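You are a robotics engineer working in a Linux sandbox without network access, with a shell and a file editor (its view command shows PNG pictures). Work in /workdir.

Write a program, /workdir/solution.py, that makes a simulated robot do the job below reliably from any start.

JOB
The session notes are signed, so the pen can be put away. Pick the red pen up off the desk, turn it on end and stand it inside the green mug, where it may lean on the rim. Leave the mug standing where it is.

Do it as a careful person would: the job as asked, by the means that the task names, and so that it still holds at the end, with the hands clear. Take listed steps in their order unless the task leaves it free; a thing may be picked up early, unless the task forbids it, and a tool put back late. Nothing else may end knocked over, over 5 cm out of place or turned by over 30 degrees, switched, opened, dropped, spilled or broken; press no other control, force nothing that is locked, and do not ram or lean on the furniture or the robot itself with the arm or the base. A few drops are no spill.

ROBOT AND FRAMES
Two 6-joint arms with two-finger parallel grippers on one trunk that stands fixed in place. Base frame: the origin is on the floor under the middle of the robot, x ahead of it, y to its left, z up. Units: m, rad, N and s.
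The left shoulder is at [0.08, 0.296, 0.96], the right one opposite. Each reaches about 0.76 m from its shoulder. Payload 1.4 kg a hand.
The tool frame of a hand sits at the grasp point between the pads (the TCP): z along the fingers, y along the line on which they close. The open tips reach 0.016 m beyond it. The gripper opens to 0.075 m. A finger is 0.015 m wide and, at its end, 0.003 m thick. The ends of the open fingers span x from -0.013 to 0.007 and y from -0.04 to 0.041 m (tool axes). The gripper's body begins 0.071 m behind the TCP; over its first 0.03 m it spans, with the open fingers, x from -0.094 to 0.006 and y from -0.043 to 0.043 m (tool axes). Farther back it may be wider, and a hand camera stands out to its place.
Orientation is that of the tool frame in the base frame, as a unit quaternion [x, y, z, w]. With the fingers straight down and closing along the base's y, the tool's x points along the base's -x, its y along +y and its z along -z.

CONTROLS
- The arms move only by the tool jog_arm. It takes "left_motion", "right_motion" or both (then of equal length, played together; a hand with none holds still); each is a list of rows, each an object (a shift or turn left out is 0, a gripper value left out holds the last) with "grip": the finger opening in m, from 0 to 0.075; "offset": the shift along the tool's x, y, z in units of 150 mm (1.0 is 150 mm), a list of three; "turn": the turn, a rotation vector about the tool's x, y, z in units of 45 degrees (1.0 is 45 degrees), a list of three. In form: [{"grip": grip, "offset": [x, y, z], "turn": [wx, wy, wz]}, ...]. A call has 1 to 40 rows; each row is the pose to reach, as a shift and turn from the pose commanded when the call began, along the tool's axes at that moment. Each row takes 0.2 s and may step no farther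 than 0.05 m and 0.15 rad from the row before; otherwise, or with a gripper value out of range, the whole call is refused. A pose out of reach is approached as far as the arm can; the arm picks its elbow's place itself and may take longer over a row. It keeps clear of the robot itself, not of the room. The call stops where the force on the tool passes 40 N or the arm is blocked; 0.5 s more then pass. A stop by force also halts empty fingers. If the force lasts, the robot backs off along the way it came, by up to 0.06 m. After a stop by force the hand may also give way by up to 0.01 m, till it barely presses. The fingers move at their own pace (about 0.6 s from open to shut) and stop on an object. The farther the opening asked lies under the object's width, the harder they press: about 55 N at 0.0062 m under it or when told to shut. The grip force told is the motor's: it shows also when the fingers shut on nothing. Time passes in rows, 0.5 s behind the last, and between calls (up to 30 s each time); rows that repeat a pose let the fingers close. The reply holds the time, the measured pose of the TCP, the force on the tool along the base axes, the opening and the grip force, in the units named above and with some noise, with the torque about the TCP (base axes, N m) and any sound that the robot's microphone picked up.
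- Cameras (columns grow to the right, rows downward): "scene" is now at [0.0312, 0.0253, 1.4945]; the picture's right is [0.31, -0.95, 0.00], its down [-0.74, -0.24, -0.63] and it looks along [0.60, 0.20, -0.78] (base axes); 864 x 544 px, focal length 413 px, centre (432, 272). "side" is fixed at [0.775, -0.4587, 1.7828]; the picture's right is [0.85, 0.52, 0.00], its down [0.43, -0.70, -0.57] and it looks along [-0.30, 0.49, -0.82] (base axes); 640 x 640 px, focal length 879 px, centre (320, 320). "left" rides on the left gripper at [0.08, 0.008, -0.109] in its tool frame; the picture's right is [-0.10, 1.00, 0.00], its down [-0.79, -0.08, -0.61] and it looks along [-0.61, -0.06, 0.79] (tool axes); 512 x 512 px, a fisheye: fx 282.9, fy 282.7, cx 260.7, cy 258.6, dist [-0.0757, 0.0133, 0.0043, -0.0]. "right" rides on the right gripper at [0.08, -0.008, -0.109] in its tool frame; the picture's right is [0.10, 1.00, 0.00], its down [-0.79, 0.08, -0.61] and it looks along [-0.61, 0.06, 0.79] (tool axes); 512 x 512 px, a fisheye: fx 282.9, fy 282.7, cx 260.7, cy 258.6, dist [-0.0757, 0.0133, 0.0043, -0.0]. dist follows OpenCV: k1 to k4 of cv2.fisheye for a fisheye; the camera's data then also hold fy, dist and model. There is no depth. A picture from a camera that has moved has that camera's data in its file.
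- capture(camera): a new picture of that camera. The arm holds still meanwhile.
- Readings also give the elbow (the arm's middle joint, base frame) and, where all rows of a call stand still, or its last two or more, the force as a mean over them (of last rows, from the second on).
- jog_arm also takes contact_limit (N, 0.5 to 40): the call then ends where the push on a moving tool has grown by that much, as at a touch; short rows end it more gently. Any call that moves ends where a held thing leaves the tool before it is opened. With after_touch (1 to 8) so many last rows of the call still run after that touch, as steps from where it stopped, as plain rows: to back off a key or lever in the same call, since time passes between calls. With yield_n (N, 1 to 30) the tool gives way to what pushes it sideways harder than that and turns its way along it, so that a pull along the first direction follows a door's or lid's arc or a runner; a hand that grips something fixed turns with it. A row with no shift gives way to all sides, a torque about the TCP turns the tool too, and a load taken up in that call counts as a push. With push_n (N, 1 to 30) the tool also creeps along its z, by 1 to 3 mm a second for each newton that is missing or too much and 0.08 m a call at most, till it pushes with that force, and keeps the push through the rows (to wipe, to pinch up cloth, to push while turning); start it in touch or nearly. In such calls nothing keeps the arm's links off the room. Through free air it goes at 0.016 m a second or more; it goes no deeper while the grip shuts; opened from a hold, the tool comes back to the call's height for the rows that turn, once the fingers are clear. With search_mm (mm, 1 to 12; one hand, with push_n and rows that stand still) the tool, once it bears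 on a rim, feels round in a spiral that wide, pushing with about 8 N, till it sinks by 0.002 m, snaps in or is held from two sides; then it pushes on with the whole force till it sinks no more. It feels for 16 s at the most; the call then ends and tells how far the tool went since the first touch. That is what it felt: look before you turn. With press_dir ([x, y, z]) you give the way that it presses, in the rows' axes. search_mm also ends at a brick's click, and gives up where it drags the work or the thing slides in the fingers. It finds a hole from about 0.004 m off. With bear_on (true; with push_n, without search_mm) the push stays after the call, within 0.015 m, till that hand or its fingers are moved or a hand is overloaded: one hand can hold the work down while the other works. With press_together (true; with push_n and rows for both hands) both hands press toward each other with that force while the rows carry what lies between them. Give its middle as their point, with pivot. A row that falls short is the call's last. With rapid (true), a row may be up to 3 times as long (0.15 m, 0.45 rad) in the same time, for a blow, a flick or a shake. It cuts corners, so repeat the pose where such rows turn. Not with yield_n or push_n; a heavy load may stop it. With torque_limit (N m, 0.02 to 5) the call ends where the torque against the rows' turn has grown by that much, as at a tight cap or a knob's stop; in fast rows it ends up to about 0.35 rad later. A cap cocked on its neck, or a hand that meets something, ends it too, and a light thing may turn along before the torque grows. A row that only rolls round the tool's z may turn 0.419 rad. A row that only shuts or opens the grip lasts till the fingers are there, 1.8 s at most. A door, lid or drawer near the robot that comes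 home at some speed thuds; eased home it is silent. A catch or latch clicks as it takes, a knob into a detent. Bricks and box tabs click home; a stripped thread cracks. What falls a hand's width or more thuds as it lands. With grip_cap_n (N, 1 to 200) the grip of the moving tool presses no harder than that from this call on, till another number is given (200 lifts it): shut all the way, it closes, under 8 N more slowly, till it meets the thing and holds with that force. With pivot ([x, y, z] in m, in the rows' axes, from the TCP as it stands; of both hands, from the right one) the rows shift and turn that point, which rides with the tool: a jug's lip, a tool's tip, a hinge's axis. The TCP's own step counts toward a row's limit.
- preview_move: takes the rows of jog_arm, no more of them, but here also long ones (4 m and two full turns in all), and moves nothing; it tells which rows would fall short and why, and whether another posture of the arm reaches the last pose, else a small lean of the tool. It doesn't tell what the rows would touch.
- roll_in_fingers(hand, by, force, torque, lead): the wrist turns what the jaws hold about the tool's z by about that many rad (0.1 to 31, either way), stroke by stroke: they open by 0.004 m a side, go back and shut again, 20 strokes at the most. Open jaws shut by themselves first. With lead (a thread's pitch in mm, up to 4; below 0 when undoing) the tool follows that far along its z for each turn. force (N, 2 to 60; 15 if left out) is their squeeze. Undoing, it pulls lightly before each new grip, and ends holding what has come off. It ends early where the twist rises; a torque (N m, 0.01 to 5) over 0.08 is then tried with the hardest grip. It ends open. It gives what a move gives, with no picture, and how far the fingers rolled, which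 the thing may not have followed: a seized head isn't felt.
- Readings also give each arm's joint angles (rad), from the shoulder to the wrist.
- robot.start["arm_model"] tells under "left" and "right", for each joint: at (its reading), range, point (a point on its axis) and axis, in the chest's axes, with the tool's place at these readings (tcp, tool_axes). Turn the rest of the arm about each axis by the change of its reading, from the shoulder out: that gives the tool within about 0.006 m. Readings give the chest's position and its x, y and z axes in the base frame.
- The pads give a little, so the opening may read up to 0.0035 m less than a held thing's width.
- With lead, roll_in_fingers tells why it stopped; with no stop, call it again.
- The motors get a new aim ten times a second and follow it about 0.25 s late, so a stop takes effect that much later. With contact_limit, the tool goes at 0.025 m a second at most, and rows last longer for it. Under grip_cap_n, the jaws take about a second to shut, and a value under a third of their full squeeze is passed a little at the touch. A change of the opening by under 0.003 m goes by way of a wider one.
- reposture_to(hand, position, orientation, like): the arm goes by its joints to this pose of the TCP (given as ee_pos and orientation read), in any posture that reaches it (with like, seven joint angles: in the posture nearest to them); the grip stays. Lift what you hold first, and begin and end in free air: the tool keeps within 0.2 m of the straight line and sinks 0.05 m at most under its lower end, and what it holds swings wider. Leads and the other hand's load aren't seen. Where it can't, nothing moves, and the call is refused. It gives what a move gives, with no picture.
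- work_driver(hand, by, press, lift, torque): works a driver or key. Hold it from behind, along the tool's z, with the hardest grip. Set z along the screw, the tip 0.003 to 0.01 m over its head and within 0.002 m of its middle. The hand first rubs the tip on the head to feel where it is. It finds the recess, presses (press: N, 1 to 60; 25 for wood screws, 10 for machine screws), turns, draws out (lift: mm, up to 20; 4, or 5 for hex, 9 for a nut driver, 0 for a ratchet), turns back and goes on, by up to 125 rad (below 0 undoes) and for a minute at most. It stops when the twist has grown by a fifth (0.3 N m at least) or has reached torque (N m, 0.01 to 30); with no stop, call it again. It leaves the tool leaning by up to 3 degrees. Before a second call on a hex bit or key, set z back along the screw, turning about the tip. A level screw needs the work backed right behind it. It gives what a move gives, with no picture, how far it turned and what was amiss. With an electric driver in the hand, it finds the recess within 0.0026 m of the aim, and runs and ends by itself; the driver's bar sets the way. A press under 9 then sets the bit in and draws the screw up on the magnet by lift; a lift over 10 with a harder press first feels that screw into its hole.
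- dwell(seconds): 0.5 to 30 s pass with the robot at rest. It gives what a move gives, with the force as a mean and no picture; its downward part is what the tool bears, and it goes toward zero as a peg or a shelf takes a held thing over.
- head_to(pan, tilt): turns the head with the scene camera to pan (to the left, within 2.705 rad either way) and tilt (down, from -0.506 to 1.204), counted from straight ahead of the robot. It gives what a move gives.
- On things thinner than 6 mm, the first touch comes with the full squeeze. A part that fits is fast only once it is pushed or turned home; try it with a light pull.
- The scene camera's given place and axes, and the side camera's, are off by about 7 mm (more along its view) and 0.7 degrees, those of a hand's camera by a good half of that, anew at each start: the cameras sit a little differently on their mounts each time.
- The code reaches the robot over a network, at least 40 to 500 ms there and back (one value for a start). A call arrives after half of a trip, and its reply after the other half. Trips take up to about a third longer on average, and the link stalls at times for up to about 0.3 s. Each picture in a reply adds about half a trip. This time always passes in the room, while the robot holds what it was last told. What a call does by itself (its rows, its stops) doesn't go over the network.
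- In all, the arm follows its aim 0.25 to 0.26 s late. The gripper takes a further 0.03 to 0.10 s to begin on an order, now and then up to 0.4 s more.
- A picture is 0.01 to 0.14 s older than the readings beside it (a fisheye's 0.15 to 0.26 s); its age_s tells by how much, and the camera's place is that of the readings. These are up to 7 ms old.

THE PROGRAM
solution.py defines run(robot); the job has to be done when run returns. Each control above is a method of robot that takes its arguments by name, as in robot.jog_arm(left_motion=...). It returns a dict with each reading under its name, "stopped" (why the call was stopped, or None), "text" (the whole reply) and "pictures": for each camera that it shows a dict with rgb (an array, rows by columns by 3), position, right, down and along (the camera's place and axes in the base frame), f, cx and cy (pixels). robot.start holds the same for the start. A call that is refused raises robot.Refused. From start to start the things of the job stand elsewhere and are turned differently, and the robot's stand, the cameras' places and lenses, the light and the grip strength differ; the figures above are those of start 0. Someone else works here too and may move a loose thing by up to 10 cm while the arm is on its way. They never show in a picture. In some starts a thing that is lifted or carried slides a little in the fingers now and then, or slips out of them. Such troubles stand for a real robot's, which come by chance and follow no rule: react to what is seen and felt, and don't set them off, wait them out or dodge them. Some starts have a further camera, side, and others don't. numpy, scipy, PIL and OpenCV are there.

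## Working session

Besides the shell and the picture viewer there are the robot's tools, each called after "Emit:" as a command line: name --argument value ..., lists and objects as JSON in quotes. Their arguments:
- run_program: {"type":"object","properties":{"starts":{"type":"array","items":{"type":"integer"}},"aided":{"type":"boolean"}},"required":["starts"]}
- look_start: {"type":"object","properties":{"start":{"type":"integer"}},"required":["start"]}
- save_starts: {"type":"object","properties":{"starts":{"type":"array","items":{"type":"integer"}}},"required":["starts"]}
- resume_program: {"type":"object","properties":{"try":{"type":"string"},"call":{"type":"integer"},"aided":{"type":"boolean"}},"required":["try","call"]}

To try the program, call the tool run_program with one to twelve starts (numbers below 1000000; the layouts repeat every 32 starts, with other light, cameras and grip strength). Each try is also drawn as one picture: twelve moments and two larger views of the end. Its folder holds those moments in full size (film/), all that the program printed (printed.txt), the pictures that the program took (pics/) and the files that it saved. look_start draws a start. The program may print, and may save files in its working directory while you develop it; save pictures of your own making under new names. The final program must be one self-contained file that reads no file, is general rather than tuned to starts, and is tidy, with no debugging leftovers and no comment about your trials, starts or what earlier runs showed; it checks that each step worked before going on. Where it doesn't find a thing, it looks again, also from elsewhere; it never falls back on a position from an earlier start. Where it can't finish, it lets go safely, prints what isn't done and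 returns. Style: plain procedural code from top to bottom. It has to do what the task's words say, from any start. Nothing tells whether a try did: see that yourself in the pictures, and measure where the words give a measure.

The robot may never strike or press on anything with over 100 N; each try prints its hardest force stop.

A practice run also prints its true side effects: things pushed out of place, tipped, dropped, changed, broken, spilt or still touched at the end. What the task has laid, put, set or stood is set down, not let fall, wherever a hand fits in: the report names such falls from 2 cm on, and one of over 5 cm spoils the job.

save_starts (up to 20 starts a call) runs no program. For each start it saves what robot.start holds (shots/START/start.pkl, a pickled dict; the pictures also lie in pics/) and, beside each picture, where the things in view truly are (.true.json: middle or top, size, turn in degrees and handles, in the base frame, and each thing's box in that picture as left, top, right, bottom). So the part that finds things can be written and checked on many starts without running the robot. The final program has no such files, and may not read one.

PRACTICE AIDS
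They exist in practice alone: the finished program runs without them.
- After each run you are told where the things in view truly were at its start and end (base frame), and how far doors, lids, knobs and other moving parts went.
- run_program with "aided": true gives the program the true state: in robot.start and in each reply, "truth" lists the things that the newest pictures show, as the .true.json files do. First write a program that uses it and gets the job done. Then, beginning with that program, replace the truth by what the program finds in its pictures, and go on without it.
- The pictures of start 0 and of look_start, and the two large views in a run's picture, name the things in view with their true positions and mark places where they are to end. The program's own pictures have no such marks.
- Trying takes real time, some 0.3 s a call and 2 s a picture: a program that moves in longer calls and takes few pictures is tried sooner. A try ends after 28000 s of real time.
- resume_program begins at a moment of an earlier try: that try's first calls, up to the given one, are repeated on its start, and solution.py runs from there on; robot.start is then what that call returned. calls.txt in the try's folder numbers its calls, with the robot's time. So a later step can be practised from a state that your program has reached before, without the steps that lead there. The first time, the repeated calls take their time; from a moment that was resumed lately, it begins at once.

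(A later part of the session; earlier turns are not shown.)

View /workdir/pics/a.png

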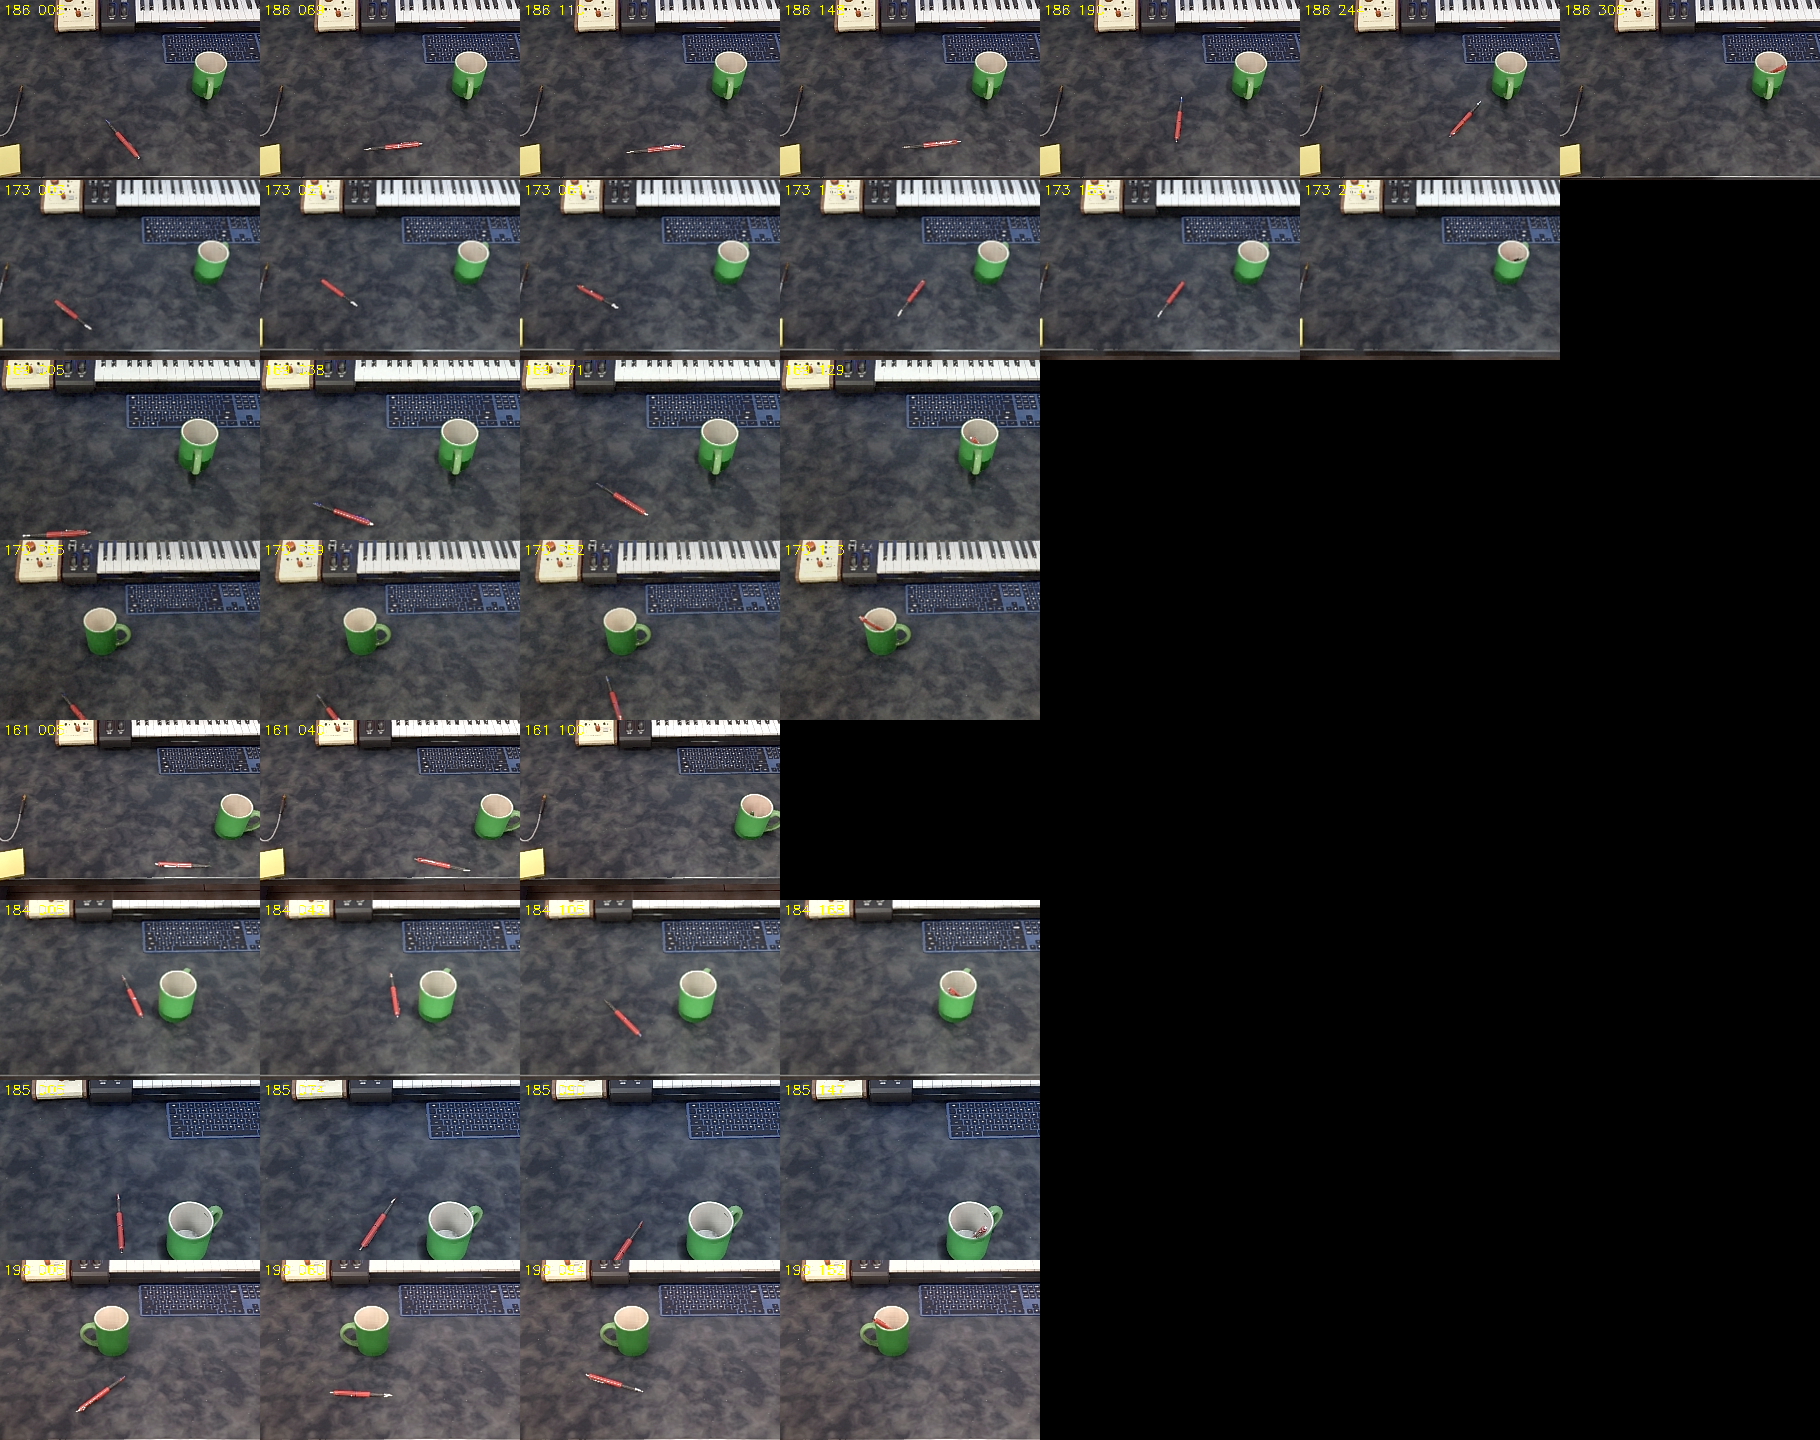

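```bash
cd /workdir && cmp solution.py final_v2.py && echo identical && python3 -m py_compile solution.py && echo compiles && wc -l solution.py && grep -nE "truth|open\(|imwrite|pickle|np\.load|np\.save" solution.py || echo "no file or truth use"
```

```text
identical
compiles
1037 solution.py
no file or truth use
```

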